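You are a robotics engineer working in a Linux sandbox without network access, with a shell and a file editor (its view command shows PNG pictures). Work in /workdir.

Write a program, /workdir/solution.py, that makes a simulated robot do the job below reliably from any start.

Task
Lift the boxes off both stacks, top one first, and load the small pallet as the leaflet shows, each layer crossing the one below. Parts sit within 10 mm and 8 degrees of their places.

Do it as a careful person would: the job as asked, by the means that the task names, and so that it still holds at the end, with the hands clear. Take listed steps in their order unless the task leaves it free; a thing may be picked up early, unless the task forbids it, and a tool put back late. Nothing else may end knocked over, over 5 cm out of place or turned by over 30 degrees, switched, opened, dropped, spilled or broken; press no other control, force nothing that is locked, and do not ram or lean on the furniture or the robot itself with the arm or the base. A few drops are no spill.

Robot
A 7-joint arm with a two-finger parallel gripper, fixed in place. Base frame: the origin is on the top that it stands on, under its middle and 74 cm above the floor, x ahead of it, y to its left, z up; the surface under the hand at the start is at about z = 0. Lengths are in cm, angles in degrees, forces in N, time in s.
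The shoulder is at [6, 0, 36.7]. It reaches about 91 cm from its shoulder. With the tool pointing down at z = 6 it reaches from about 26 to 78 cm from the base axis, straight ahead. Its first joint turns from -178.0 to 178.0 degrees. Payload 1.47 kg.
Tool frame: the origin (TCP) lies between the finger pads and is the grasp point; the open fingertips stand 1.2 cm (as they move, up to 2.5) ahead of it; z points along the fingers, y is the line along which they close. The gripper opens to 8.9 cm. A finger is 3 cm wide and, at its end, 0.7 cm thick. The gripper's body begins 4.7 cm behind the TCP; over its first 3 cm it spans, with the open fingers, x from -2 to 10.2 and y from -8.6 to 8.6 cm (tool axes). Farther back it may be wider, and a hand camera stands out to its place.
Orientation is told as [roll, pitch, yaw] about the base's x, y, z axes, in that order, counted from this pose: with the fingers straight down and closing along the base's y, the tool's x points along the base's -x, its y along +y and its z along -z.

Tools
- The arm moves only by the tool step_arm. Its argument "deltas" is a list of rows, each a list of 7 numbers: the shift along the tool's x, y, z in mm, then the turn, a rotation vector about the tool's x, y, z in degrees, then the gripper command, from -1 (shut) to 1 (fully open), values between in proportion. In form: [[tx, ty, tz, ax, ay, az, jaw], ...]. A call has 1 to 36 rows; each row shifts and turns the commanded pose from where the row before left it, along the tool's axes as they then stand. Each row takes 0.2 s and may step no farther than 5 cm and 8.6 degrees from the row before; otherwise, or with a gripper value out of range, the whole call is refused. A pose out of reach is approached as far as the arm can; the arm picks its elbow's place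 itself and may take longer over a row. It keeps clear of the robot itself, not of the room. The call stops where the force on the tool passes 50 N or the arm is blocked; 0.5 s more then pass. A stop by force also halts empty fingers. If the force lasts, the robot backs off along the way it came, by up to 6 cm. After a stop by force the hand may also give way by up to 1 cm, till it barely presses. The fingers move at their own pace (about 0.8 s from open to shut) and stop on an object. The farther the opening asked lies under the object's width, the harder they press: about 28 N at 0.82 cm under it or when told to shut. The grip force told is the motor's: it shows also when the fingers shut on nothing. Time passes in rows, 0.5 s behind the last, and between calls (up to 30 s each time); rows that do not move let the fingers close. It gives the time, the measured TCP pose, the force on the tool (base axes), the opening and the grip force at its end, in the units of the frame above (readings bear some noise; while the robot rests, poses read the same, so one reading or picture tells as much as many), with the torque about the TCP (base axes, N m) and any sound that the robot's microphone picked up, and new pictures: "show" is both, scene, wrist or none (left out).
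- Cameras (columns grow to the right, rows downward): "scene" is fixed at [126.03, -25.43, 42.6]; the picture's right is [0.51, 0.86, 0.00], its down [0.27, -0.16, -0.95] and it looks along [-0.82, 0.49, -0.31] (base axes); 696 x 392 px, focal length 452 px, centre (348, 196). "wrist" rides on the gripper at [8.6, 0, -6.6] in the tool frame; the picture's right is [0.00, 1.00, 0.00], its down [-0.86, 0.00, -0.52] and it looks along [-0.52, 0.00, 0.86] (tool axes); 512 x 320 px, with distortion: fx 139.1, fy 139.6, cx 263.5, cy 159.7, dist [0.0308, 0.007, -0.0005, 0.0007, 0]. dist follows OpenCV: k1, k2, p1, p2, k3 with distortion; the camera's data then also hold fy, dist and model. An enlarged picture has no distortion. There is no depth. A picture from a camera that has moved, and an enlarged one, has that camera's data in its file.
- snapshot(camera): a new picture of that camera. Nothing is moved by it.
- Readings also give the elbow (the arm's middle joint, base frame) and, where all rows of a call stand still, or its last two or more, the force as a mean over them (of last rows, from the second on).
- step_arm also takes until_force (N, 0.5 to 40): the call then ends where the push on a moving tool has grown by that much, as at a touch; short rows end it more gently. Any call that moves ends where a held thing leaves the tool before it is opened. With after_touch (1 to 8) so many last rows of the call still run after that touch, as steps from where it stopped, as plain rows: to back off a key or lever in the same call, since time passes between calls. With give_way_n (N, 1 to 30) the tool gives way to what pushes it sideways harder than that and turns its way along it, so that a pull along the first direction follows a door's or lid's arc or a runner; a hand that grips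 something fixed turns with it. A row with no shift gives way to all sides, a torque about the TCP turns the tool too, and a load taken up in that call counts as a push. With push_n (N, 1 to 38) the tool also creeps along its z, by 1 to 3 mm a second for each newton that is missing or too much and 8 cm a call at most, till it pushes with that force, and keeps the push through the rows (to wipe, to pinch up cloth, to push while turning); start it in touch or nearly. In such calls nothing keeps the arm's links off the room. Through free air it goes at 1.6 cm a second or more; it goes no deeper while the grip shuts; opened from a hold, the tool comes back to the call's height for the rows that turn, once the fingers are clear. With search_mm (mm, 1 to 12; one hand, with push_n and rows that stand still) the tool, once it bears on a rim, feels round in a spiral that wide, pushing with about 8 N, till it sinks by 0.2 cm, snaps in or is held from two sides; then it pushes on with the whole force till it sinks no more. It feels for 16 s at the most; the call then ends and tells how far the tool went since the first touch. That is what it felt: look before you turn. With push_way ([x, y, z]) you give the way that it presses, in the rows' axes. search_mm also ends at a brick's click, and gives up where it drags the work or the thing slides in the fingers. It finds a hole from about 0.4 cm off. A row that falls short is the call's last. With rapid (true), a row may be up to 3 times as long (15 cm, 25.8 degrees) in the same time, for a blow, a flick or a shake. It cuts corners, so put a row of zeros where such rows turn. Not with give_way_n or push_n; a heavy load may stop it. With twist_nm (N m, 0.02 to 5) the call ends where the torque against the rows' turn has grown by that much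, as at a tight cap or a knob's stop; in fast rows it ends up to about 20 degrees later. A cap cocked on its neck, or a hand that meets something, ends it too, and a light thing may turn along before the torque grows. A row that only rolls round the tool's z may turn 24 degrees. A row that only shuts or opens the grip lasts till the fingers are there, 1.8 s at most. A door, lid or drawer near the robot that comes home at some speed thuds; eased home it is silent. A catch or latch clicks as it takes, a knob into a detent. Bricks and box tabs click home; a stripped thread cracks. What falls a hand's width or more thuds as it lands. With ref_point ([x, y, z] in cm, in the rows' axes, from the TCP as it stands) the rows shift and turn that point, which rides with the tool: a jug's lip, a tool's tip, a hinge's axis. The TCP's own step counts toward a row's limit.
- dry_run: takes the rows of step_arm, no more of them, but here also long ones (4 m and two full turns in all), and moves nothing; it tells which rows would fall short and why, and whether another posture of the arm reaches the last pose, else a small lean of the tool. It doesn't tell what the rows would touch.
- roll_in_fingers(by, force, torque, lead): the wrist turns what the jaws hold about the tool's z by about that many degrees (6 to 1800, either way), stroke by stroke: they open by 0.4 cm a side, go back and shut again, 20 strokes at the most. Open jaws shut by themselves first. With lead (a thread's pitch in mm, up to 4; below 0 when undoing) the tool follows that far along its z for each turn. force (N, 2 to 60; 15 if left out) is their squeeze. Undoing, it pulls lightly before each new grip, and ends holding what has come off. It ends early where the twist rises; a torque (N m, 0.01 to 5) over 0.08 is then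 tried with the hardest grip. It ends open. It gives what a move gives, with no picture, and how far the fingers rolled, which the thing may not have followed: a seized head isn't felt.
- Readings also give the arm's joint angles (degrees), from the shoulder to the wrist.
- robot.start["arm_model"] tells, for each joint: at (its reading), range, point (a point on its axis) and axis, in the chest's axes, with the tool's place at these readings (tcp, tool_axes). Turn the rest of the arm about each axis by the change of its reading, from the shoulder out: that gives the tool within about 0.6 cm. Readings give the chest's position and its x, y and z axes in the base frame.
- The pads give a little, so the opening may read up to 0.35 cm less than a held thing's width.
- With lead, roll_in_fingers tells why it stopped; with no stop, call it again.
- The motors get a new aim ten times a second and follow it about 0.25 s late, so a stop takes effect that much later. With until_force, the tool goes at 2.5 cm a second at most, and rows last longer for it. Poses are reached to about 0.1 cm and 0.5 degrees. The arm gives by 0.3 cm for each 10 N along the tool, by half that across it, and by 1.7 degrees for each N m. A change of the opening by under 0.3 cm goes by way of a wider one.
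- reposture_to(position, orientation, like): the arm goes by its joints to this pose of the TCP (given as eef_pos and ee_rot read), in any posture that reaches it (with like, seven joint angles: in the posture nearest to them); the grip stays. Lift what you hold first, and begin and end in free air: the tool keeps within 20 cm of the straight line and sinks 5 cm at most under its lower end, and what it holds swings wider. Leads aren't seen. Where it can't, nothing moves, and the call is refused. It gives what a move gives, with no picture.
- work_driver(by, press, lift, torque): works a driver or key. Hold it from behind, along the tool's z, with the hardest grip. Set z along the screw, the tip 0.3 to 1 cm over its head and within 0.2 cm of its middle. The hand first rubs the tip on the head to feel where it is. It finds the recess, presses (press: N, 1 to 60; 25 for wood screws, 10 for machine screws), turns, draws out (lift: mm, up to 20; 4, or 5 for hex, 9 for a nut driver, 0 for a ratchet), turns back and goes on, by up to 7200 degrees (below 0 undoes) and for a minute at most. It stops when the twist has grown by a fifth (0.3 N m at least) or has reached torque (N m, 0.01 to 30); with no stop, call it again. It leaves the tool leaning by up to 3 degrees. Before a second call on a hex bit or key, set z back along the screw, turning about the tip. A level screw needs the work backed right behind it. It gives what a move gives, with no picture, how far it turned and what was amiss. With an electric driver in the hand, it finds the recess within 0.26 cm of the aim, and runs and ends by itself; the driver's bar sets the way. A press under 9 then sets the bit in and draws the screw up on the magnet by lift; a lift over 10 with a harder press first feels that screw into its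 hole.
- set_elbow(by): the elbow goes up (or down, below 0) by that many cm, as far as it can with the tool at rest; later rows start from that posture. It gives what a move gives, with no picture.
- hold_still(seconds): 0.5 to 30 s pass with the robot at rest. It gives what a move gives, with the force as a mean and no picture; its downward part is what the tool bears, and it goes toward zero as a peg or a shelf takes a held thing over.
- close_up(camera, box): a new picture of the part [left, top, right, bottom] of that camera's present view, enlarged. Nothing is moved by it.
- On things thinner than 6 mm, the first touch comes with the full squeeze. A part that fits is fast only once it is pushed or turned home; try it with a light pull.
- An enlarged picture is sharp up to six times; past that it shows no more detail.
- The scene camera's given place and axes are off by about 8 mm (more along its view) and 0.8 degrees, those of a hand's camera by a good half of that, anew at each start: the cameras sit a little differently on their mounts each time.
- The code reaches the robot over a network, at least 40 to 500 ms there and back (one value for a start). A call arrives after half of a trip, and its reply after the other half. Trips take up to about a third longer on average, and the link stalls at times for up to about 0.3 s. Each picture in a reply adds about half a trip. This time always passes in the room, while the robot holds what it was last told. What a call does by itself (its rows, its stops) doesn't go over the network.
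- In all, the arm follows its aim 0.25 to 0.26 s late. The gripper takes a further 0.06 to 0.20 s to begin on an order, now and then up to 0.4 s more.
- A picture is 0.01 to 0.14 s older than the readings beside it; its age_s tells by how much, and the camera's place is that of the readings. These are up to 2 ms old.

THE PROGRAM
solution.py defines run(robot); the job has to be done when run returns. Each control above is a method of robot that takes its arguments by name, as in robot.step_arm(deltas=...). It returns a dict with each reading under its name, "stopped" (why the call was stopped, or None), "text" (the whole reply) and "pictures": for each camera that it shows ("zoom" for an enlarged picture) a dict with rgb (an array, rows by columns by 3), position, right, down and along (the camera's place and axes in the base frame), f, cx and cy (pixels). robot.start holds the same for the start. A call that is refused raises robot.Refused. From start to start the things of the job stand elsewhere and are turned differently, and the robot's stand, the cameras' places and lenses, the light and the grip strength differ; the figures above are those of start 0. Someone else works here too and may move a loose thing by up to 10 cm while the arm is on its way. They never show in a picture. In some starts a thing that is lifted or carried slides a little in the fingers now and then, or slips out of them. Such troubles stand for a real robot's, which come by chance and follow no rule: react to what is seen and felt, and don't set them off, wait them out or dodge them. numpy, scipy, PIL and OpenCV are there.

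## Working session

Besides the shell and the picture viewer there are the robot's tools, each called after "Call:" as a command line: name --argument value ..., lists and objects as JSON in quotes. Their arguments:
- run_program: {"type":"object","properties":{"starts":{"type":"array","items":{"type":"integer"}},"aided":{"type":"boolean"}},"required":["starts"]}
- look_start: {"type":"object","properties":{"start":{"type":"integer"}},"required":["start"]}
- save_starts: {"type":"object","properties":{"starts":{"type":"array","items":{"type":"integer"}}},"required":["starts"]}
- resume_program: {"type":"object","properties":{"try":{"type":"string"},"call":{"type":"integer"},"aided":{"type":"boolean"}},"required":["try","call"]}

Start 0 reads:
clock: 0.0
eef_pos: [37.63, 2.2, 43.26]
ee_rot: [0.0, 0.0, -0.1]
contact_force: [-1.2, 0.4, -0.5]
wrist_torque: [0.03, 0.02, 0.0]
opening: 8.86
grip_force: 0.1
joint angles: [78.4, -55.6, -44.1, 125.4, -35.5, 99.0, -136.6]
elbow: [5.33, -22.55, 56.22]
chest position: [-0.03, -0.02, 36.7]
chest axes: [[1.0, -0.0002, 0.0], [0.0002, 1.0, 0.0], [0.0, 0.0, 1.0]]
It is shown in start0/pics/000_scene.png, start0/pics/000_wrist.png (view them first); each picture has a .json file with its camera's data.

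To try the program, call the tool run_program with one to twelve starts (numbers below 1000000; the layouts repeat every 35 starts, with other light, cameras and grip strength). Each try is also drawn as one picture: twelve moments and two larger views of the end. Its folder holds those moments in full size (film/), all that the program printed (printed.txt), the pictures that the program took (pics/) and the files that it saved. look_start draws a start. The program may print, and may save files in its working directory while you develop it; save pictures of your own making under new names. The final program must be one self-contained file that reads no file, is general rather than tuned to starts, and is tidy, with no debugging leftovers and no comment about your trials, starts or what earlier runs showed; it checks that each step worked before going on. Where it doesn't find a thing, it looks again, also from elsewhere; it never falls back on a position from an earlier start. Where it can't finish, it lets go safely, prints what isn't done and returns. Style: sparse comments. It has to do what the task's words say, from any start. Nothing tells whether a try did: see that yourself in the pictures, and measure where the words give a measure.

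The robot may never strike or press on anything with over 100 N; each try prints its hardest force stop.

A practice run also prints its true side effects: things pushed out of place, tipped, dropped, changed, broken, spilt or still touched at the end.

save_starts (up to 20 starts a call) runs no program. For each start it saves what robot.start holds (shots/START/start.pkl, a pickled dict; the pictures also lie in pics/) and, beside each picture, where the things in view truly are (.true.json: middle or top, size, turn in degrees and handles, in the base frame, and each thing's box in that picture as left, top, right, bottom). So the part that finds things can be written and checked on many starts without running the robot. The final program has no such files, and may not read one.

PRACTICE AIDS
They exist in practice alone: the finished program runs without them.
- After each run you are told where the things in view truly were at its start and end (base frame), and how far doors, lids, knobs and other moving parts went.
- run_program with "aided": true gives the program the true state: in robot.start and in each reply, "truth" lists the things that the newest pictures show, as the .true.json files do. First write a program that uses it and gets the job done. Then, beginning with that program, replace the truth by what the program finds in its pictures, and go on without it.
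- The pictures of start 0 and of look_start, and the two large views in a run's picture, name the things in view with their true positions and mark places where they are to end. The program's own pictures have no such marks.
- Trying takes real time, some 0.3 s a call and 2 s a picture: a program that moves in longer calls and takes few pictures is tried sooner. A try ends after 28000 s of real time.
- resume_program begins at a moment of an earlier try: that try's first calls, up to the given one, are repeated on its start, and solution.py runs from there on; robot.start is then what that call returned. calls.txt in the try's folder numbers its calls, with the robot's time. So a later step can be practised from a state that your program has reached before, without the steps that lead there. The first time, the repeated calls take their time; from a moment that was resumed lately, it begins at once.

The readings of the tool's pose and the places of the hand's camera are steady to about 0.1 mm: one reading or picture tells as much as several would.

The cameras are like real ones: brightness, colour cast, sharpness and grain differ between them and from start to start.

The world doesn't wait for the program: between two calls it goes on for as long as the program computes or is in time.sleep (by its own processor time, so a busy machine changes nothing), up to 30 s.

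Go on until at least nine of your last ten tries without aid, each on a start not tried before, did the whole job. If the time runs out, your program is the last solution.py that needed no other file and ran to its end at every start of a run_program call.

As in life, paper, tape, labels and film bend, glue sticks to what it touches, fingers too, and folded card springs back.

View /workdir/start0/pics/000_scene.png

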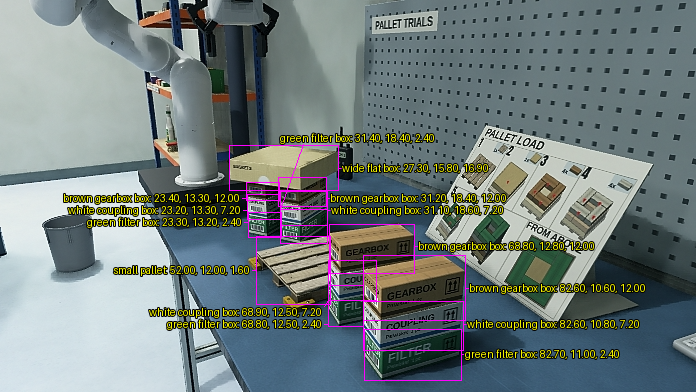

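View /workdir/start0/pics/000_wrist.png

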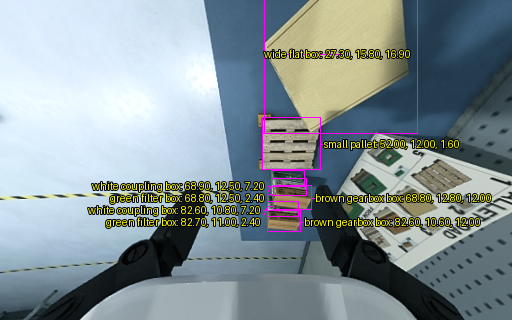

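```bash
cd /workdir; ls -laR . | head -50; cat start0/pics/*.json; nproc; free -g; python3 -c "import cv2, scipy, numpy; print(cv2.__version__, scipy.__version__, numpy.__version__)"
```

```text
.:
total 16
drwxr-xr-x  4 agent agent 4096 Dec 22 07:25 .
drwxr-xr-x 22 root  root  4096 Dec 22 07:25 ..
drwxr-xr-x  2 agent agent 4096 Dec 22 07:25 pics
drwxr-xr-x  3 agent agent 4096 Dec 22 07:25 start0

./pics:
total 8
drwxr-xr-x 2 agent agent 4096 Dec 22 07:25 .
drwxr-xr-x 4 agent agent 4096 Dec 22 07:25 ..

./start0:
total 12
drwxr-xr-x 3 agent agent 4096 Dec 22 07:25 .
drwxr-xr-x 4 agent agent 4096 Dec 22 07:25 ..
drwxr-xr-x 2 agent agent 4096 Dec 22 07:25 pics

./start0/pics:
total 660
drwxr-xr-x 2 agent agent   4096 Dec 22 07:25 .
drwxr-xr-x 3 agent agent   4096 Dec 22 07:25 ..
-rw-r--r-- 1 agent agent    195 Jan  1  1970 000_scene.json
-rw-r--r-- 1 agent agent 428691 Jan  1  1970 000_scene.png
-rw-r--r-- 1 agent agent    266 Jan  1  1970 000_wrist.json
-rw-r--r-- 1 agent agent 226116 Jan  1  1970 000_wrist.png
{"position": [126.03, -25.43, 42.6], "right": [0.5135, 0.8581, 0.0], "down": [0.2663, -0.1593, -0.9506], "along": [-0.8158, 0.4881, -0.3103], "f": 452.0, "cx": 348.0, "cy": 196.0, "age_s": 0.031}{"position": [28.92, 2.17, 49.9], "right": [0.0019, 1.0, 0.0003], "down": [0.856, -0.0018, 0.5171], "along": [0.5171, -0.0008, -0.856], "f": 139.1, "cx": 263.5, "cy": 159.7, "fy": 139.6, "dist": [0.0308, 0.007, -0.0005, 0.0007, 0], "model": "radial", "age_s": 0.045}2
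               total        used        free      shared  buff/cache   available
Mem:               3           0           3           0           0           3
Swap:              0           0           0
4.12.0 1.16.1 2.3.5
```

Call:
save_starts --starts '[0,1,2,3,4,5,6,7,8,9,10,11,12,13,14,15,16,17,18,19]'

```text
shots/0: start.pkl, pics/000_scene.true.json, pics/000_wrist.true.json
shots/1: start.pkl, pics/000_scene.true.json, pics/000_wrist.true.json
shots/2: start.pkl, pics/000_scene.true.json, pics/000_wrist.true.json
shots/3: start.pkl, pics/000_scene.true.json, pics/000_wrist.true.json
shots/4: start.pkl, pics/000_scene.true.json, pics/000_wrist.true.json
shots/5: start.pkl, pics/000_scene.true.json, pics/000_wrist.true.json
shots/6: start.pkl, pics/000_scene.true.json, pics/000_wrist.true.json
shots/7: start.pkl, pics/000_scene.true.json, pics/000_wrist.true.json
shots/8: start.pkl, pics/000_scene.true.json, pics/000_wrist.true.json
shots/9: start.pkl, pics/000_scene.true.json, pics/000_wrist.true.json
shots/10: start.pkl, pics/000_scene.true.json, pics/000_wrist.true.json
shots/11: start.pkl, pics/000_scene.true.json, pics/000_wrist.true.json
shots/12: start.pkl, pics/000_scene.true.json, pics/000_wrist.true.json
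shots/13: start.pkl, pics/000_scene.true.json, pics/000_wrist.true.json
shots/14: start.pkl, pics/000_scene.true.json, pics/000_wrist.true.json
shots/15: start.pkl, pics/000_scene.true.json, pics/000_wrist.true.json
shots/16: start.pkl, pics/000_scene.true.json, pics/000_wrist.true.json
shots/17: start.pkl, pics/000_scene.true.json, pics/000_wrist.true.json
shots/18: start.pkl, pics/000_scene.true.json, pics/000_wrist.true.json
shots/19: start.pkl, pics/000_scene.true.json, pics/000_wrist.true.json
```

Call:
look_start --start 1

```text
clock: 0.0
eef_pos: [35.97, -20.75, 40.79]
ee_rot: [0.0, 0.0, 0.0]
contact_force: [0.6, 0.4, -0.2]
wrist_torque: [-0.03, 0.0, 0.02]
opening: 8.87
grip_force: 0.1
joint angles: [-40.4, -22.4, 4.7, 125.5, 1.8, 76.8, 143.6]
elbow: [1.54, 4.6, 65.81]
chest position: [-0.01, -0.0, 36.7]
chest axes: [[1.0, -0.0002, 0.0], [0.0002, 1.0, 0.0], [0.0, 0.0, 1.0]]
pictures: runs/002_start1/pics/000_scene.png, runs/002_start1/pics/000_wrist.png
```

```bash
cd /workdir; ls -R shots/0 runs; cat shots/0/pics/000_scene.true.json; echo; cat shots/0/pics/000_wrist.true.json; python3 -c "
import pickle
d=pickle.load(open('shots/0/start.pkl','rb'))
for k,v in d.items():
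    if k=='pictures':
        for c,p in v.items(): print(c,{a:(b if a!='rgb' else b.shape) for a,b in p.items()})
    else: print(k,v)
"
```

```text
runs:
002_start1

runs/002_start1:
pics

runs/002_start1/pics:
000_scene.json
000_scene.png
000_wrist.json
000_wrist.png

shots/0:
pics
start.pkl

shots/0/pics:
000_scene.json
000_scene.png
000_scene.true.json
000_wrist.json
000_wrist.png
000_wrist.true.json
{"time_s": 0.0, "things": [{"name": "wide flat box", "centre": [27.3, 15.8, 16.9], "size": [19.0, 19.0, 5.0], "yaw": 35.0, "tilt": 0, "foot_top_z": [14.4, 19.4], "box": [229, 145, 338, 190]}, {"name": "brown gearbox box", "centre": [23.4, 13.3, 12.0], "size": [13.0, 5.6, 4.8], "yaw": 124.0, "tilt": 0, "foot_top_z": [9.6, 14.4], "box": [246, 182, 279, 200]}, {"name": "brown gearbox box", "centre": [31.2, 18.4, 12.0], "size": [13.0, 5.6, 4.8], "yaw": 123.0, "tilt": 0, "foot_top_z": [9.6, 14.4], "box": [278, 177, 326, 206]}, {"name": "brown gearbox box", "centre": [68.8, 12.8, 12.0], "size": [13.0, 5.6, 4.8], "yaw": -101.0, "tilt": 0, "foot_top_z": [9.6, 14.4], "box": [329, 224, 414, 273]}, {"name": "brown gearbox box", "centre": [82.6, 10.6, 12.0], "size": [13.0, 5.6, 4.8], "yaw": -98.0, "tilt": 0, "foot_top_z": [9.6, 14.4], "box": [363, 255, 465, 320]}, {"name": "white coupling box", "centre": [23.2, 13.3, 7.2], "size": [13.0, 5.6, 4.8], "yaw": 124.0, "tilt": 0, "foot_top_z": [4.8, 9.6], "box": [247, 194, 280, 219]}, {"name": "white coupling box", "centre": [31.1, 18.6, 7.2], "size": [13.0, 5.6, 4.8], "yaw": 124.0, "tilt": 0, "foot_top_z": [4.8, 9.6], "box": [280, 191, 327, 225]}, {"name": "white coupling box", "centre": [68.9, 12.5, 7.2], "size": [13.0, 5.6, 4.8], "yaw": -101.0, "tilt": 0, "foot_top_z": [4.8, 9.6], "box": [328, 260, 376, 300]}, {"name": "white coupling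 box", "centre": [82.6, 10.8, 7.2], "size": [13.0, 5.6, 4.8], "yaw": -99.0, "tilt": 0, "foot_top_z": [4.8, 9.6], "box": [363, 301, 463, 350]}, {"name": "green filter box", "centre": [23.3, 13.2, 2.4], "size": [13.0, 5.6, 4.8], "yaw": 123.0, "tilt": 0, "foot_top_z": [0.0, 4.8], "box": [248, 212, 281, 237]}, {"name": "green filter box", "centre": [31.4, 18.4, 2.4], "size": [13.0, 5.6, 4.8], "yaw": 123.0, "tilt": 0, "foot_top_z": [0.0, 4.8], "box": [280, 209, 327, 243]}, {"name": "green filter box", "centre": [68.8, 12.5, 2.4], "size": [13.0, 5.6, 4.8], "yaw": -100.0, "tilt": 0, "foot_top_z": [0.0, 4.8], "box": [328, 285, 363, 326]}, {"name": "green filter box", "centre": [82.7, 11.0, 2.4], "size": [13.0, 5.6, 4.8], "yaw": -97.0, "tilt": 0, "foot_top_z": [0.0, 4.8], "box": [364, 329, 461, 380]}, {"name": "small pallet", "centre": [52.0, 12.0, 1.6], "size": [20.0, 20.0, 3.1], "yaw": 0.0, "tilt": 0, "foot_top_z": [0.0, 3.1], "box": [256, 236, 330, 304]}]}
{"time_s": 0.0, "things": [{"name": "wide flat box", "centre": [27.3, 15.8, 16.9], "size": [19.0, 19.0, 5.0], "yaw": 35.0, "tilt": 0, "foot_top_z": [14.4, 19.4], "box": [264, -23, 417, 133]}, {"name": "brown gearbox box", "centre": [23.4, 13.3, 12.0], "size": [13.0, 5.6, 4.8], "yaw": 124.0, "tilt": 0, "foot_top_z": [9.6, 14.4]}, {"name": "brown gearbox box", "centre": [31.2, 18.4, 12.0], "size": [13.0, 5.6, 4.8], "yaw": 123.0, "tilt": 0, "foot_top_z": [9.6, 14.4]}, {"name": "brown gearbox box", "centre": [68.8, 12.8, 12.0], "size": [13.0, 5.6, 4.8], "yaw": -101.0, "tilt": 0, "foot_top_z": [9.6, 14.4], "box": [273, 185, 311, 209]}, {"name": "brown gearbox box", "centre": [82.6, 10.6, 12.0], "size": [13.0, 5.6, 4.8], "yaw": -98.0, "tilt": 0, "foot_top_z": [9.6, 14.4], "box": [267, 210, 300, 231]}, {"name": "white coupling box",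 "centre": [23.2, 13.3, 7.2], "size": [13.0, 5.6, 4.8], "yaw": 124.0, "tilt": 0, "foot_top_z": [4.8, 9.6]}, {"name": "white coupling box", "centre": [31.1, 18.6, 7.2], "size": [13.0, 5.6, 4.8], "yaw": 124.0, "tilt": 0, "foot_top_z": [4.8, 9.6]}, {"name": "white coupling box", "centre": [68.9, 12.5, 7.2], "size": [13.0, 5.6, 4.8], "yaw": -101.0, "tilt": 0, "foot_top_z": [4.8, 9.6], "box": [271, 178, 306, 195]}, {"name": "white coupling box", "centre": [82.6, 10.8, 7.2], "size": [13.0, 5.6, 4.8], "yaw": -99.0, "tilt": 0, "foot_top_z": [4.8, 9.6], "box": [267, 201, 298, 216]}, {"name": "green filter box", "centre": [23.3, 13.2, 2.4], "size": [13.0, 5.6, 4.8], "yaw": 123.0, "tilt": 0, "foot_top_z": [0.0, 4.8]}, {"name": "green filter box", "centre": [31.4, 18.4, 2.4], "size": [13.0, 5.6, 4.8], "yaw": 123.0, "tilt": 0, "foot_top_z": [0.0, 4.8]}, {"name": "green filter box", "centre": [68.8, 12.5, 2.4], "size": [13.0, 5.6, 4.8], "yaw": -100.0, "tilt": 0, "foot_top_z": [0.0, 4.8], "box": [271, 170, 304, 186]}, {"name": "green filter box", "centre": [82.7, 11.0, 2.4], "size": [13.0, 5.6, 4.8], "yaw": -97.0, "tilt": 0, "foot_top_z": [0.0, 4.8], "box": [267, 194, 273, 206]}, {"name": "small pallet", "centre": [52.0, 12.0, 1.6], "size": [20.0, 20.0, 3.1], "yaw": 0.0, "tilt": 0, "foot_top_z": [0.0, 3.1], "box": [262, 117, 320, 169]}]}stopped None
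text clock: 0.0
eef_pos: [37.63, 2.2, 43.26]
ee_rot: [0.0, 0.0, -0.1]
contact_force: [-1.2, 0.4, -0.5]
wrist_torque: [0.03, 0.02, 0.0]
opening: 8.86
grip_force: 0.1
joint angles: [78.4, -55.6, -44.1, 125.4, -35.5, 99.0, -136.6]
elbow: [5.33, -22.55, 56.22]
chest position: [-0.03, -0.02, 36.7]
chest axes: [[1.0, -0.0002, 0.0], [0.0002, 1.0, 0.0], [0.0, 0.0, 1.0]]
clock 0.0
eef_pos [37.63, 2.2, 43.26]
ee_rot [0.0, 0.0, -0.1]
contact_force [-1.2, 0.4, -0.5]
wrist_torque [0.03, 0.02, 0.0]
opening 8.86
grip_force 0.1
joint angles [78.4, -55.6, -44.1, 125.4, -35.5, 99.0, -136.6]
elbow [5.33, -22.55, 56.22]
chest position [-0.03, -0.02, 36.7]
chest axes [[1.0, -0.0002, 0.0], [0.0002, 1.0, 0.0], [0.0, 0.0, 1.0]]
scene {'position': array([126.03, -25.43,  42.6 ]), 'right': array([0.5135, 0.8581, 0.    ]), 'down': array([ 0.2663, -0.1593, -0.9506]), 'along': array([-0.8158,  0.4881, -0.3103]), 'f': 452.0, 'cx': 348.0, 'cy': 196.0, 'age_s': 0.031, 'rgb': (392, 696, 3)}
wrist {'position': array([28.92,  2.17, 49.9 ]), 'right': array([1.9e-03, 1.0e+00, 3.0e-04]), 'down': array([ 0.856 , -0.0018,  0.5171]), 'along': array([ 5.171e-01, -8.000e-04, -8.560e-01]), 'f': 139.1, 'cx': 263.5, 'cy': 159.7, 'fy': 139.6, 'dist': array([ 0.0308,  0.007 , -0.0005,  0.0007,  0.    ]), 'model': 'radial', 'age_s': 0.045, 'rgb': (320, 512, 3)}
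arm_model {'at': [78.44, -55.61, -44.07, 125.39, -35.53, 98.99, -136.56], 'range': [[-175.0, 175.0], [-116.0, 118.0], [-175.0, 175.0], [-3.0, 181.0], [-175.0, 175.0], [-95.0, 178.0], [-175.0, 175.0]], 'point': [[6.0, 0.0, 0.0], [6.0, 0.0, 0.0], [1.15, -23.69, 16.55], [5.16, -22.33, 19.67], [32.11, -3.04, 31.25], [32.11, -3.04, 31.25], [37.64, 2.19, 21.55]], 'axis': [[0.0, 0.0, 1.0], [-0.9797, 0.2005, 0.0], [-0.1654, -0.8084, 0.5649], [-0.6252, 0.5289, 0.5739], [0.7176, 0.6787, 0.1563], [-0.6871, 0.7266, -0.0001], [0.0001, 0.0, -1.0]], 'slides': [False, False, False, False, False, False, False], 'tcp': [37.64, 2.19, 6.57], 'tool_axes': [[-1.0, 0.0007, -0.0001], [0.0007, 1.0, 0.0], [0.0001, 0.0, -1.0]]}
```

View /workdir/runs/002_start1/pics/000_scene.png

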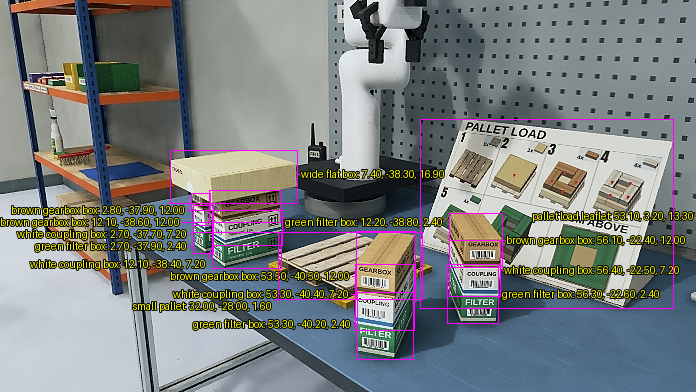

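View /workdir/runs/002_start1/pics/000_wrist.png

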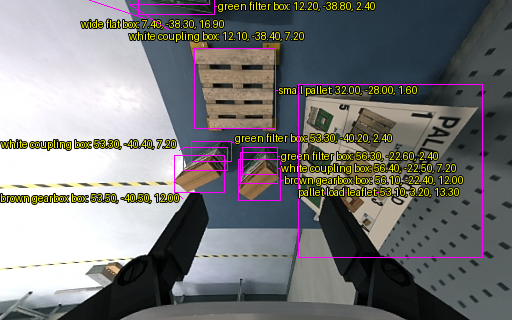

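Call:
save_starts --starts '[20,21,22,23,24,25,26,27,28,29,30,31,32,33,34]'

```text
shots/20: start.pkl, pics/000_scene.true.json, pics/000_wrist.true.json
shots/21: start.pkl, pics/000_scene.true.json, pics/000_wrist.true.json
shots/22: start.pkl, pics/000_scene.true.json, pics/000_wrist.true.json
shots/23: start.pkl, pics/000_scene.true.json, pics/000_wrist.true.json
shots/24: start.pkl, pics/000_scene.true.json, pics/000_wrist.true.json
shots/25: start.pkl, pics/000_scene.true.json, pics/000_wrist.true.json
shots/26: start.pkl, pics/000_scene.true.json, pics/000_wrist.true.json
shots/27: start.pkl, pics/000_scene.true.json, pics/000_wrist.true.json
shots/28: start.pkl, pics/000_scene.true.json, pics/000_wrist.true.json
shots/29: start.pkl, pics/000_scene.true.json, pics/000_wrist.true.json
shots/30: start.pkl, pics/000_scene.true.json, pics/000_wrist.true.json
shots/31: start.pkl, pics/000_scene.true.json, pics/000_wrist.true.json
shots/32: start.pkl, pics/000_scene.true.json, pics/000_wrist.true.json
shots/33: start.pkl, pics/000_scene.true.json, pics/000_wrist.true.json
shots/34: start.pkl, pics/000_scene.true.json, pics/000_wrist.true.json
```

```bash
cd /workdir; mkdir -p tmp; cat > tmp/mont.py <<'E'
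import pickle, numpy as np, cv2, sys
def mont(ids, cam, name, cols=3):
    ims=[]
    for i in ids:
        d=pickle.load(open(f'shots/{i}/start.pkl','rb'))
        im=d['pictures'][cam]['rgb'][:,:,::-1].copy()
        cv2.putText(im,str(i),(5,25),0,0.9,(0,0,255),2)
        ims.append(im)
    while len(ims)%cols: ims.append(ims[0]*0)
    cv2.imwrite(name,np.vstack([np.hstack(ims[r:r+cols]) for r in range(0,len(ims),cols)]))
mont(range(0,9),'scene','tmp/m0.png')
mont(range(9,18),'scene','tmp/m1.png')
E
python3 tmp/mont.py
```

```text
(no output)
```

View /workdir/tmp/m0.png

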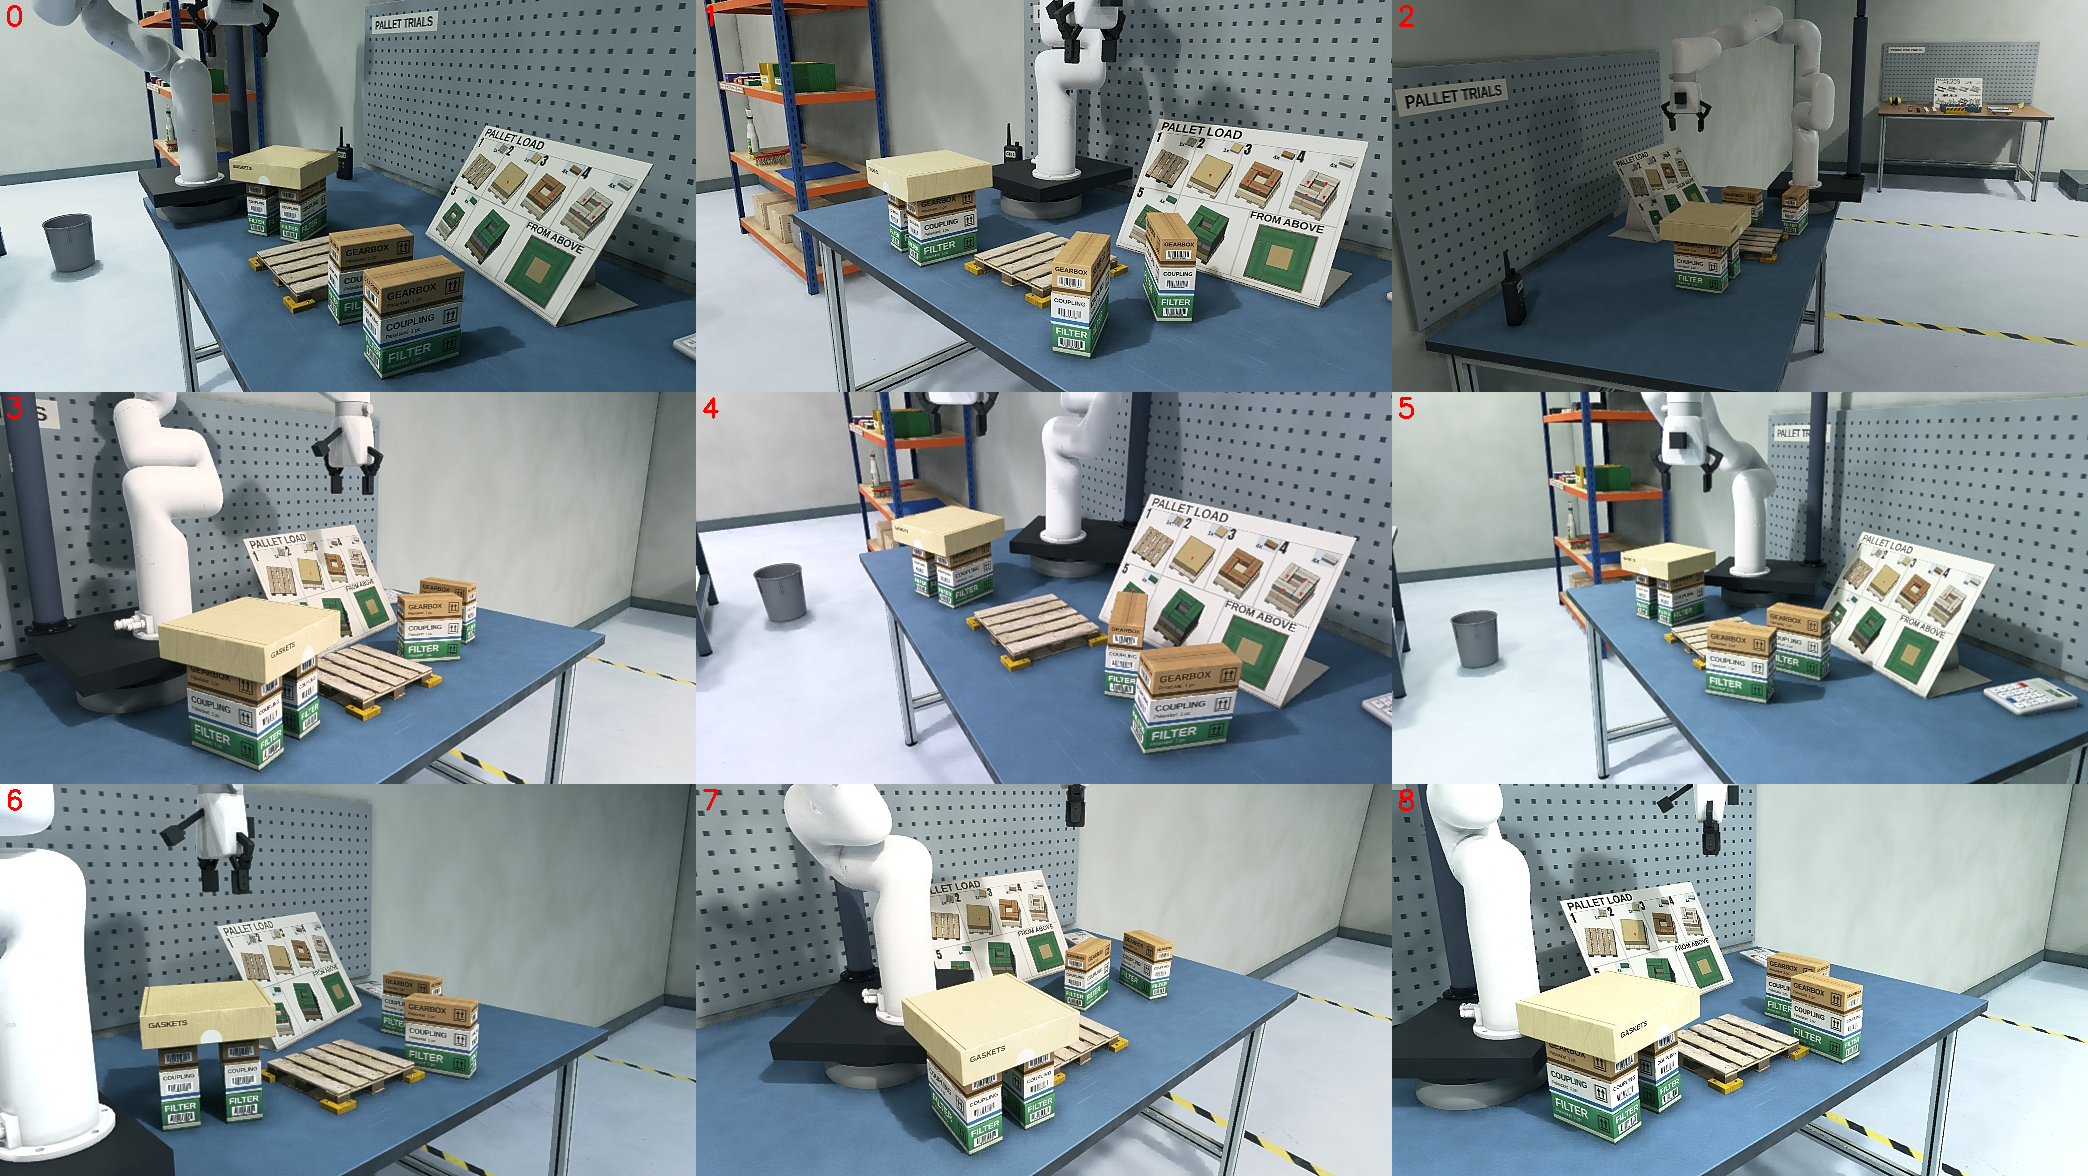

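```bash
cd /workdir; cat > tmp/lay.py <<'E'
import json,pickle,numpy as np
for i in range(35):
    T=json.load(open(f'shots/{i}/pics/000_scene.true.json'))['things']
    W=json.load(open(f'shots/{i}/pics/000_wrist.true.json'))['things']
    d=pickle.load(open(f'shots/{i}/start.pkl','rb'))
    seen={}
    for t in T+W: seen[(t['name'],tuple(t['centre']))]=t
    L=list(seen.values())
    s=f"{i:2d} n={len(L)} eef{np.round(d['eef_pos']).astype(int).tolist()} "
    for t in L:
        c=t['centre']
        if t['name'].startswith('small'): s+=f" PAL({c[0]:.0f},{c[1]:.0f},{t['yaw']:.0f})"
        elif t['name'].startswith('wide'): s+=f" WIDE({c[0]:.0f},{c[1]:.0f},{c[2]},{t['yaw']:.0f})"
        elif 'leaf' in t['name']: s+=f" LF({c[0]:.0f},{c[1]:.0f},{t['yaw']:.0f})"
        elif c[2]>11 : s+=f" {t['name'][0]}({c[0]:.0f},{c[1]:.0f},{t['yaw']:.0f})"
    print(s, set(tuple(t['size']) for t in L if 'box' in t['name']) if i<3 else '')
E
python3 tmp/lay.py
```

```text
 0 n=14 eef[38, 2, 43]  WIDE(27,16,16.9,35) b(23,13,124) b(31,18,123) b(69,13,-101) b(83,11,-98) PAL(52,12,0) {(13.0, 5.6, 4.8), (19.0, 19.0, 5.0)}
 1 n=15 eef[36, -21, 41]  WIDE(7,-38,16.9,-3) b(3,-38,86) b(12,-39,85) b(56,-22,-43) b(54,-40,-61) PAL(32,-28,0) LF(53,3,4) {(13.0, 5.6, 4.8), (19.0, 19.0, 5.0)}
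 2 n=15 eef[38, -35, 36]  WIDE(75,-16,16.9,178) b(80,-16,-93) b(70,-16,-94) b(32,-18,83) b(29,0,-7) LF(31,-48,173) PAL(48,-12,-180) {(13.0, 5.6, 4.8), (19.0, 19.0, 5.0)}
 3 n=15 eef[45, -13, 37]  WIDE(6,-31,16.9,17) b(1,-32,106) b(10,-30,105) b(52,-29,-35) b(68,-24,97) LF(46,-2,9) PAL(32,-28,0) 
 4 n=14 eef[38, -14, 41]  WIDE(28,-23,16.9,67) b(26,-27,156) b(30,-19,155) b(55,24,-178) b(68,34,116) PAL(42,3,45) 
 5 n=14 eef[48, -4, 40]  WIDE(25,-19,16.9,67) b(23,-23,157) b(27,-14,155) b(52,24,75) b(67,15,85) PAL(42,3,45) 
 6 n=14 eef[42, 20, 36]  WIDE(33,12,16.9,-26) b(28,15,63) b(37,10,62) b(74,-4,-71) b(87,14,-84) PAL(57,7,0) 
 7 n=14 eef[36, 11, 44]  WIDE(23,-16,16.9,39) b(19,-19,129) b(27,-14,127) b(40,28,60) b(56,36,-62) PAL(32,6,45) 
 8 n=15 eef[39, 27, 38]  WIDE(26,-10,16.9,59) b(23,-14,149) b(28,-6,148) b(61,12,-46) b(58,28,-41) LF(23,44,52) PAL(42,10,45) 
 9 n=14 eef[44, 30, 41]  WIDE(34,-25,16.9,42) b(31,-28,132) b(38,-22,131) b(58,16,124) b(67,24,-69) LF(40,42,43) 
10 n=14 eef[41, 35, 38]  WIDE(26,-17,16.9,14) b(21,-18,104) b(30,-16,103) b(51,19,157) b(65,26,147) LF(36,42,50) 
11 n=13 eef[34, -34, 41]  WIDE(28,-6,16.9,-63) b(26,-2,26) b(30,-10,25) b(51,-45,17) b(70,-54,-152) PAL(38,-28,-45) 
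12 n=14 eef[41, -22, 35]  WIDE(19,-22,16.9,18) b(15,-23,107) b(24,-21,106) b(53,14,115) b(64,31,-36) PAL(39,-1,45) 
13 n=13 eef[41, -18, 41]  WIDE(30,-6,16.9,47) b(26,-10,136) b(33,-3,135) b(67,24,-104) b(77,38,15) 
14 n=13 eef[36, -29, 39]  WIDE(24,-16,16.9,10) b(19,-17,100) b(29,-16,99) b(55,20,102) b(68,11,117) 
15 n=15 eef[19, 37, 43]  WIDE(28,2,16.9,84) b(27,-2,173) b(28,7,172) b(24,50,-168) b(40,52,157) LF(-1,46,89) PAL(28,27,90) 
16 n=15 eef[6, 37, 41]  WIDE(31,16,16.9,101) b(32,11,-169) b(30,20,-170) b(15,56,-31) b(30,74,-34) LF(-14,54,72) PAL(23,37,90) 
17 n=11 eef[38, 37, 37]  WIDE(29,18,16.9,-27) b(34,16,61) b(86,-4,151) b(74,15,-126) 
18 n=15 eef[34, -25, 41]  WIDE(11,-33,16.9,12) b(7,-34,102) b(16,-32,101) b(48,-32,-81) b(66,-42,-118) PAL(32,-28,0) LF(48,2,-19) 
19 n=12 eef[24, 30, 38]  WIDE(26,14,16.9,-32) b(30,12,56) b(72,21,-177) b(77,6,46) 
20 n=15 eef[20, 33, 33]  WIDE(31,5,16.9,81) b(30,0,170) b(32,9,169) b(24,57,-178) b(28,69,83) PAL(28,32,90) LF(-0,55,91) 
21 n=14 eef[28, -30, 41]  WIDE(5,-34,16.9,-20) b(0,-32,69) b(9,-36,68) b(51,-39,-164) b(65,-25,-36) PAL(32,-28,0) 
22 n=11 eef[45, 9, 39]  WIDE(27,20,16.9,-35) b(31,17,54) b(72,10,-107) b(86,16,-96) PAL(52,12,0) 
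23 n=15 eef[39, 37, 35]  WIDE(28,15,16.9,14) b(23,14,104) b(32,16,103) b(70,9,103) b(86,11,-120) LF(71,45,20) PAL(52,12,0) 
24 n=14 eef[41, -22, 37]  WIDE(4,-40,16.9,-15) b(0,-38,74) b(9,-41,73) b(46,-24,-85) b(62,-34,-70) PAL(27,-28,0) 
25 n=15 eef[-7, 39, 34]  WIDE(32,17,16.9,101) b(33,12,-170) b(32,22,-171) b(16,64,166) b(19,80,-139) LF(-14,54,85) PAL(18,42,90) 
26 n=13 eef[37, -28, 39]  WIDE(22,-17,16.9,67) b(20,-21,156) b(24,-13,155) b(57,18,-44) b(69,28,75) 
27 n=15 eef[47, 0, 35]  WIDE(27,-8,16.9,-27) b(23,-5,63) b(31,-10,61) b(58,-39,-18) b(69,-52,-51) LF(74,-15,-52) PAL(38,-28,-45) 
28 n=13 eef[35, -30, 42]  WIDE(30,-8,16.9,-11) b(26,-6,78) b(35,-8,77) b(74,-22,85) b(88,-7,94) 
29 n=14 eef[42, 21, 38]  WIDE(25,23,16.9,-2) b(20,23,87) b(30,22,86) b(72,14,-9) b(87,14,100) PAL(52,12,0) 
30 n=14 eef[43, 28, 35]  WIDE(38,6,16.9,110) b(39,1,-160) b(36,10,-161) b(41,57,-137) b(21,65,-125) PAL(28,32,90) 
31 n=14 eef[41, 26, 40]  WIDE(31,6,16.9,89) b(31,2,179) b(31,11,177) b(30,52,-18) b(25,67,-51) PAL(28,32,90) 
32 n=14 eef[37, 14, 41]  WIDE(30,7,16.9,13) b(26,6,102) b(35,8,101) b(60,-15,-20) b(82,10,-60) PAL(52,2,0) 
33 n=13 eef[17, -38, 38]  WIDE(32,-4,16.9,-77) b(31,1,13) b(33,-8,11) b(60,-40,-144) b(69,-53,-10) 
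34 n=14 eef[46, -5, 37]  WIDE(29,22,16.9,20) b(25,20,109) b(34,23,108) b(76,0,88) b(88,15,20) PAL(52,12,0) 
```

```bash
cd /workdir; cat > solution.py <<'E'
import numpy as np, cv2
def run(robot):
    r=robot.close_up(camera='scene', box=[420,115,680,315])
    print(r['text'])
    r=robot.close_up(camera='scene', box=[440,130,560,210])
    r=robot.close_up(camera='scene', box=[540,140,670,220])
    r=robot.close_up(camera='scene', box=[420,180,550,280])
    r=robot.close_up(camera='scene', box=[520,210,660,310])
    r=robot.close_up(camera='scene', box=[260,220,440,320])
    r=robot.close_up(camera='scene', box=[160,140,310,275])
    r=robot.close_up(camera='wrist', box=[180,30,300,140])
    print({k:(v if k!='rgb' else v.shape) for k,v in r['pictures']['zoom'].items()})
    print(r['text'])
    print([m for m in dir(robot) if not m.startswith('_')])
E
```

```text
(no output)
```

Call:
run_program --starts '[1]' --aided true

```text
start 1: the program ran to its end; ended at 1 s after 8 calls; force stops 0; side effects: none; picture: runs/004_start1/film.png
truly, at the start (base frame, cm): wide flat box middle [7.4, -38.3, 16.9], turned -3.0 degrees; brown gearbox box middle [2.8, -37.9, 12.0], turned 86.0 degrees; brown gearbox box middle [12.1, -38.6, 12.0], turned 85.0 degrees; brown gearbox box middle [56.1, -22.4, 12.0], turned -43.0 degrees; brown gearbox box middle [53.5, -40.5, 12.0], turned -61.0 degrees; white coupling box middle [2.7, -37.7, 7.2], turned 86.0 degrees; white coupling box middle [12.1, -38.4, 7.2], turned 86.0 degrees; white coupling box middle [56.4, -22.5, 7.2], turned -43.0 degrees; white coupling box middle [53.3, -40.4, 7.2], turned -62.0 degrees; green filter box middle [2.7, -37.9, 2.4], turned 85.0 degrees; green filter box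 middle [12.2, -38.8, 2.4], turned 85.0 degrees; green filter box middle [56.3, -22.6, 2.4], turned -43.0 degrees; green filter box middle [53.3, -40.2, 2.4], turned -60.0 degrees; small pallet middle [32.0, -28.0, 1.6], turned 0.0 degrees; pallet load leaflet middle [53.1, 3.2, 13.3], turned 4.0 degrees
truly, at the end (base frame, cm): wide flat box middle [7.4, -38.3, 16.9], turned -3.0 degrees; brown gearbox box middle [2.8, -37.9, 12.0], turned 86.0 degrees; brown gearbox box middle [12.1, -38.6, 12.0], turned 85.0 degrees; brown gearbox box middle [56.1, -22.4, 12.0], turned -43.0 degrees; brown gearbox box middle [53.5, -40.5, 12.0], turned -61.0 degrees; white coupling box middle [2.7, -37.7, 7.2], turned 86.0 degrees; white coupling box middle [12.1, -38.4, 7.2], turned 86.0 degrees; white coupling box middle [56.4, -22.5, 7.2], turned -43.0 degrees; white coupling box middle [53.3, -40.4, 7.2], turned -62.0 degrees; green filter box middle [2.7, -37.9, 2.4], turned 85.0 degrees; green filter box middle [12.2, -38.8, 2.4], turned 85.0 degrees; green filter box middle [56.3, -22.6, 2.4], turned -43.0 degrees; green filter box middle [53.3, -40.2, 2.4], turned -60.0 degrees; small pallet middle [32.0, -28.0, 1.6], turned 0.0 degrees; pallet load leaflet middle [53.1, 3.2, 13.3], turned 4.0 degrees
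1.96 times; it has an f, cx and cy of its own
{'position': array([ 27.28, -20.67,  47.46]), 'right': array([3.e-04, 1.e+00, 2.e-04]), 'down': array([ 8.570e-01, -3.000e-04,  5.153e-01]), 'along': array([ 5.153e-01,  1.000e-04, -8.570e-01]), 'f': 420.6, 'cx': 325.7, 'cy': 378.5, 'age_s': 0.089, 'rgb': (320, 512, 3)}
3.02 times; it has an f, cx and cy of its own
['Refused', 'start']
```

```bash
cd /workdir; ls -R runs/004_start1; cat runs/004_start1/calls.txt; cat runs/004_start1/printed.txt; python3 -c "
import cv2,glob,numpy as np
fs=sorted(glob.glob('runs/004_start1/pics/*zoom*.png'))
ims=[cv2.imread(f) for f in fs]
print([i.shape for i in ims])
"
```

```text
runs/004_start1:
calls.txt
film
film.png
pics
printed.txt
solution.py

runs/004_start1/film:
00_0s.png
01_0s.png
02_0s.png
03_0s.png
04_0s.png
05_0s.png
06_1s.png
07_1s.png
08_1s.png
09_1s.png
10_1s.png
11_1s.png

runs/004_start1/pics:
000_scene.json
000_scene.png
000_wrist.json
000_wrist.png
001_zoom.json
001_zoom.png
002_zoom.json
002_zoom.png
003_zoom.json
003_zoom.png
004_zoom.json
004_zoom.png
005_zoom.json
005_zoom.png
006_zoom.json
006_zoom.png
007_zoom.json
007_zoom.png
008_zoom.json
008_zoom.png
1 0.1 s close_up
2 0.2 s close_up
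3 0.4 s close_up
4 0.5 s close_up
5 0.7 s close_up
6 0.8 s close_up
7 0.9 s close_up
8 1.1 s close_up
1.96 times; it has an f, cx and cy of its own
{'position': array([ 27.28, -20.67,  47.46]), 'right': array([3.e-04, 1.e+00, 2.e-04]), 'down': array([ 8.570e-01, -3.000e-04,  5.153e-01]), 'along': array([ 5.153e-01,  1.000e-04, -8.570e-01]), 'f': 420.6, 'cx': 325.7, 'cy': 378.5, 'age_s': 0.089, 'rgb': (320, 512, 3)}
3.02 times; it has an f, cx and cy of its own
['Refused', 'start']
[(392, 696, 3), (392, 696, 3), (392, 696, 3), (392, 696, 3), (392, 696, 3), (392, 696, 3), (392, 696, 3), (320, 512, 3)]
```

View /workdir/runs/004_start1/film.png

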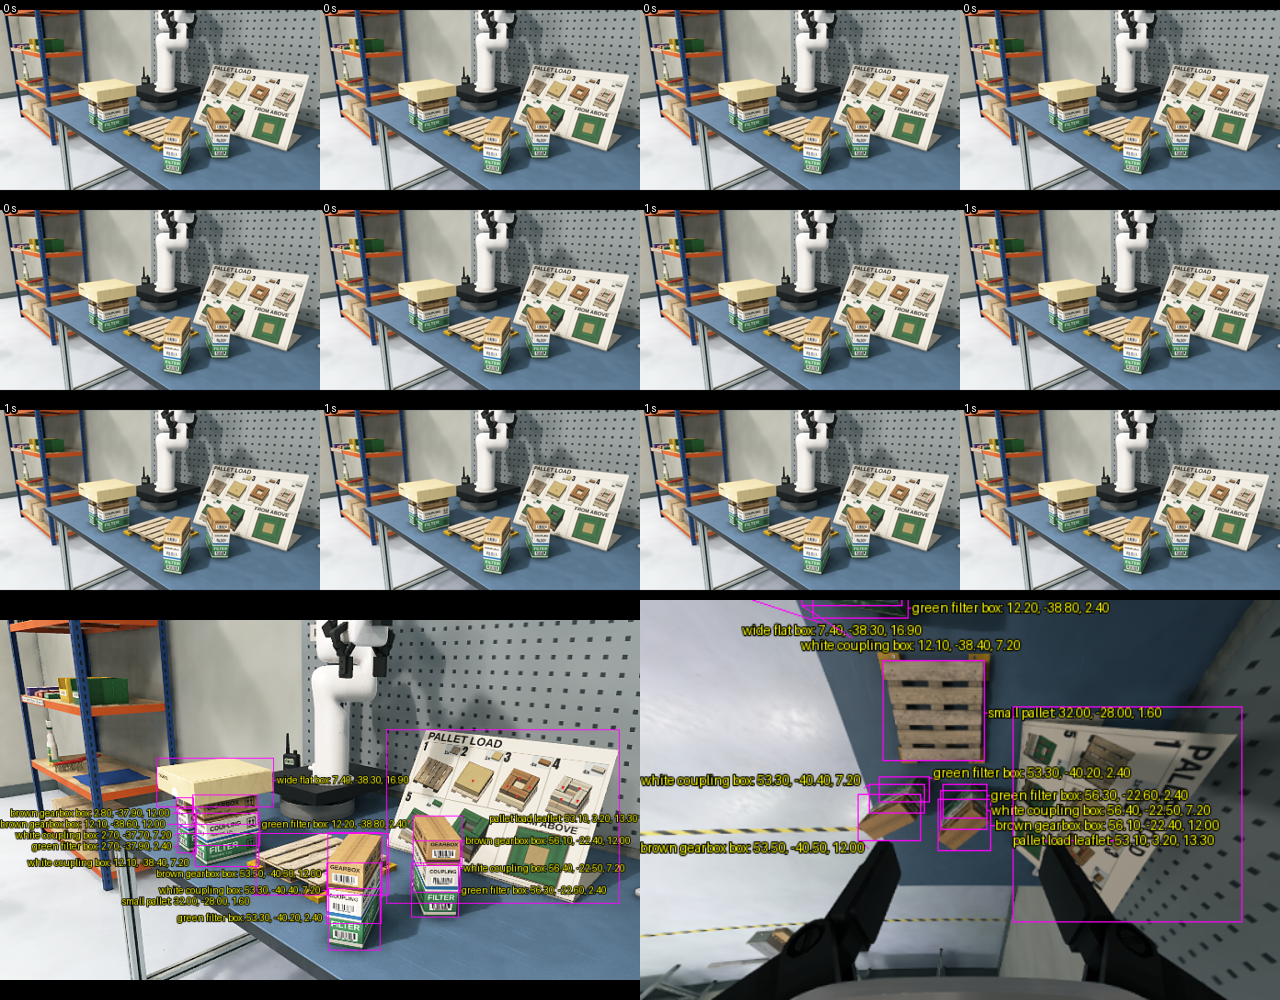

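```bash
cd /workdir; python3 -c "
import cv2,glob,numpy as np
fs=sorted(glob.glob('runs/004_start1/pics/*zoom*.png'))
ims=[cv2.imread(f) for f in fs]
cv2.imwrite('tmp/a.png',np.vstack([np.hstack(ims[1:3]),np.hstack(ims[3:5]),np.hstack(ims[5:7])]))
"
```

```text
(no output)
```

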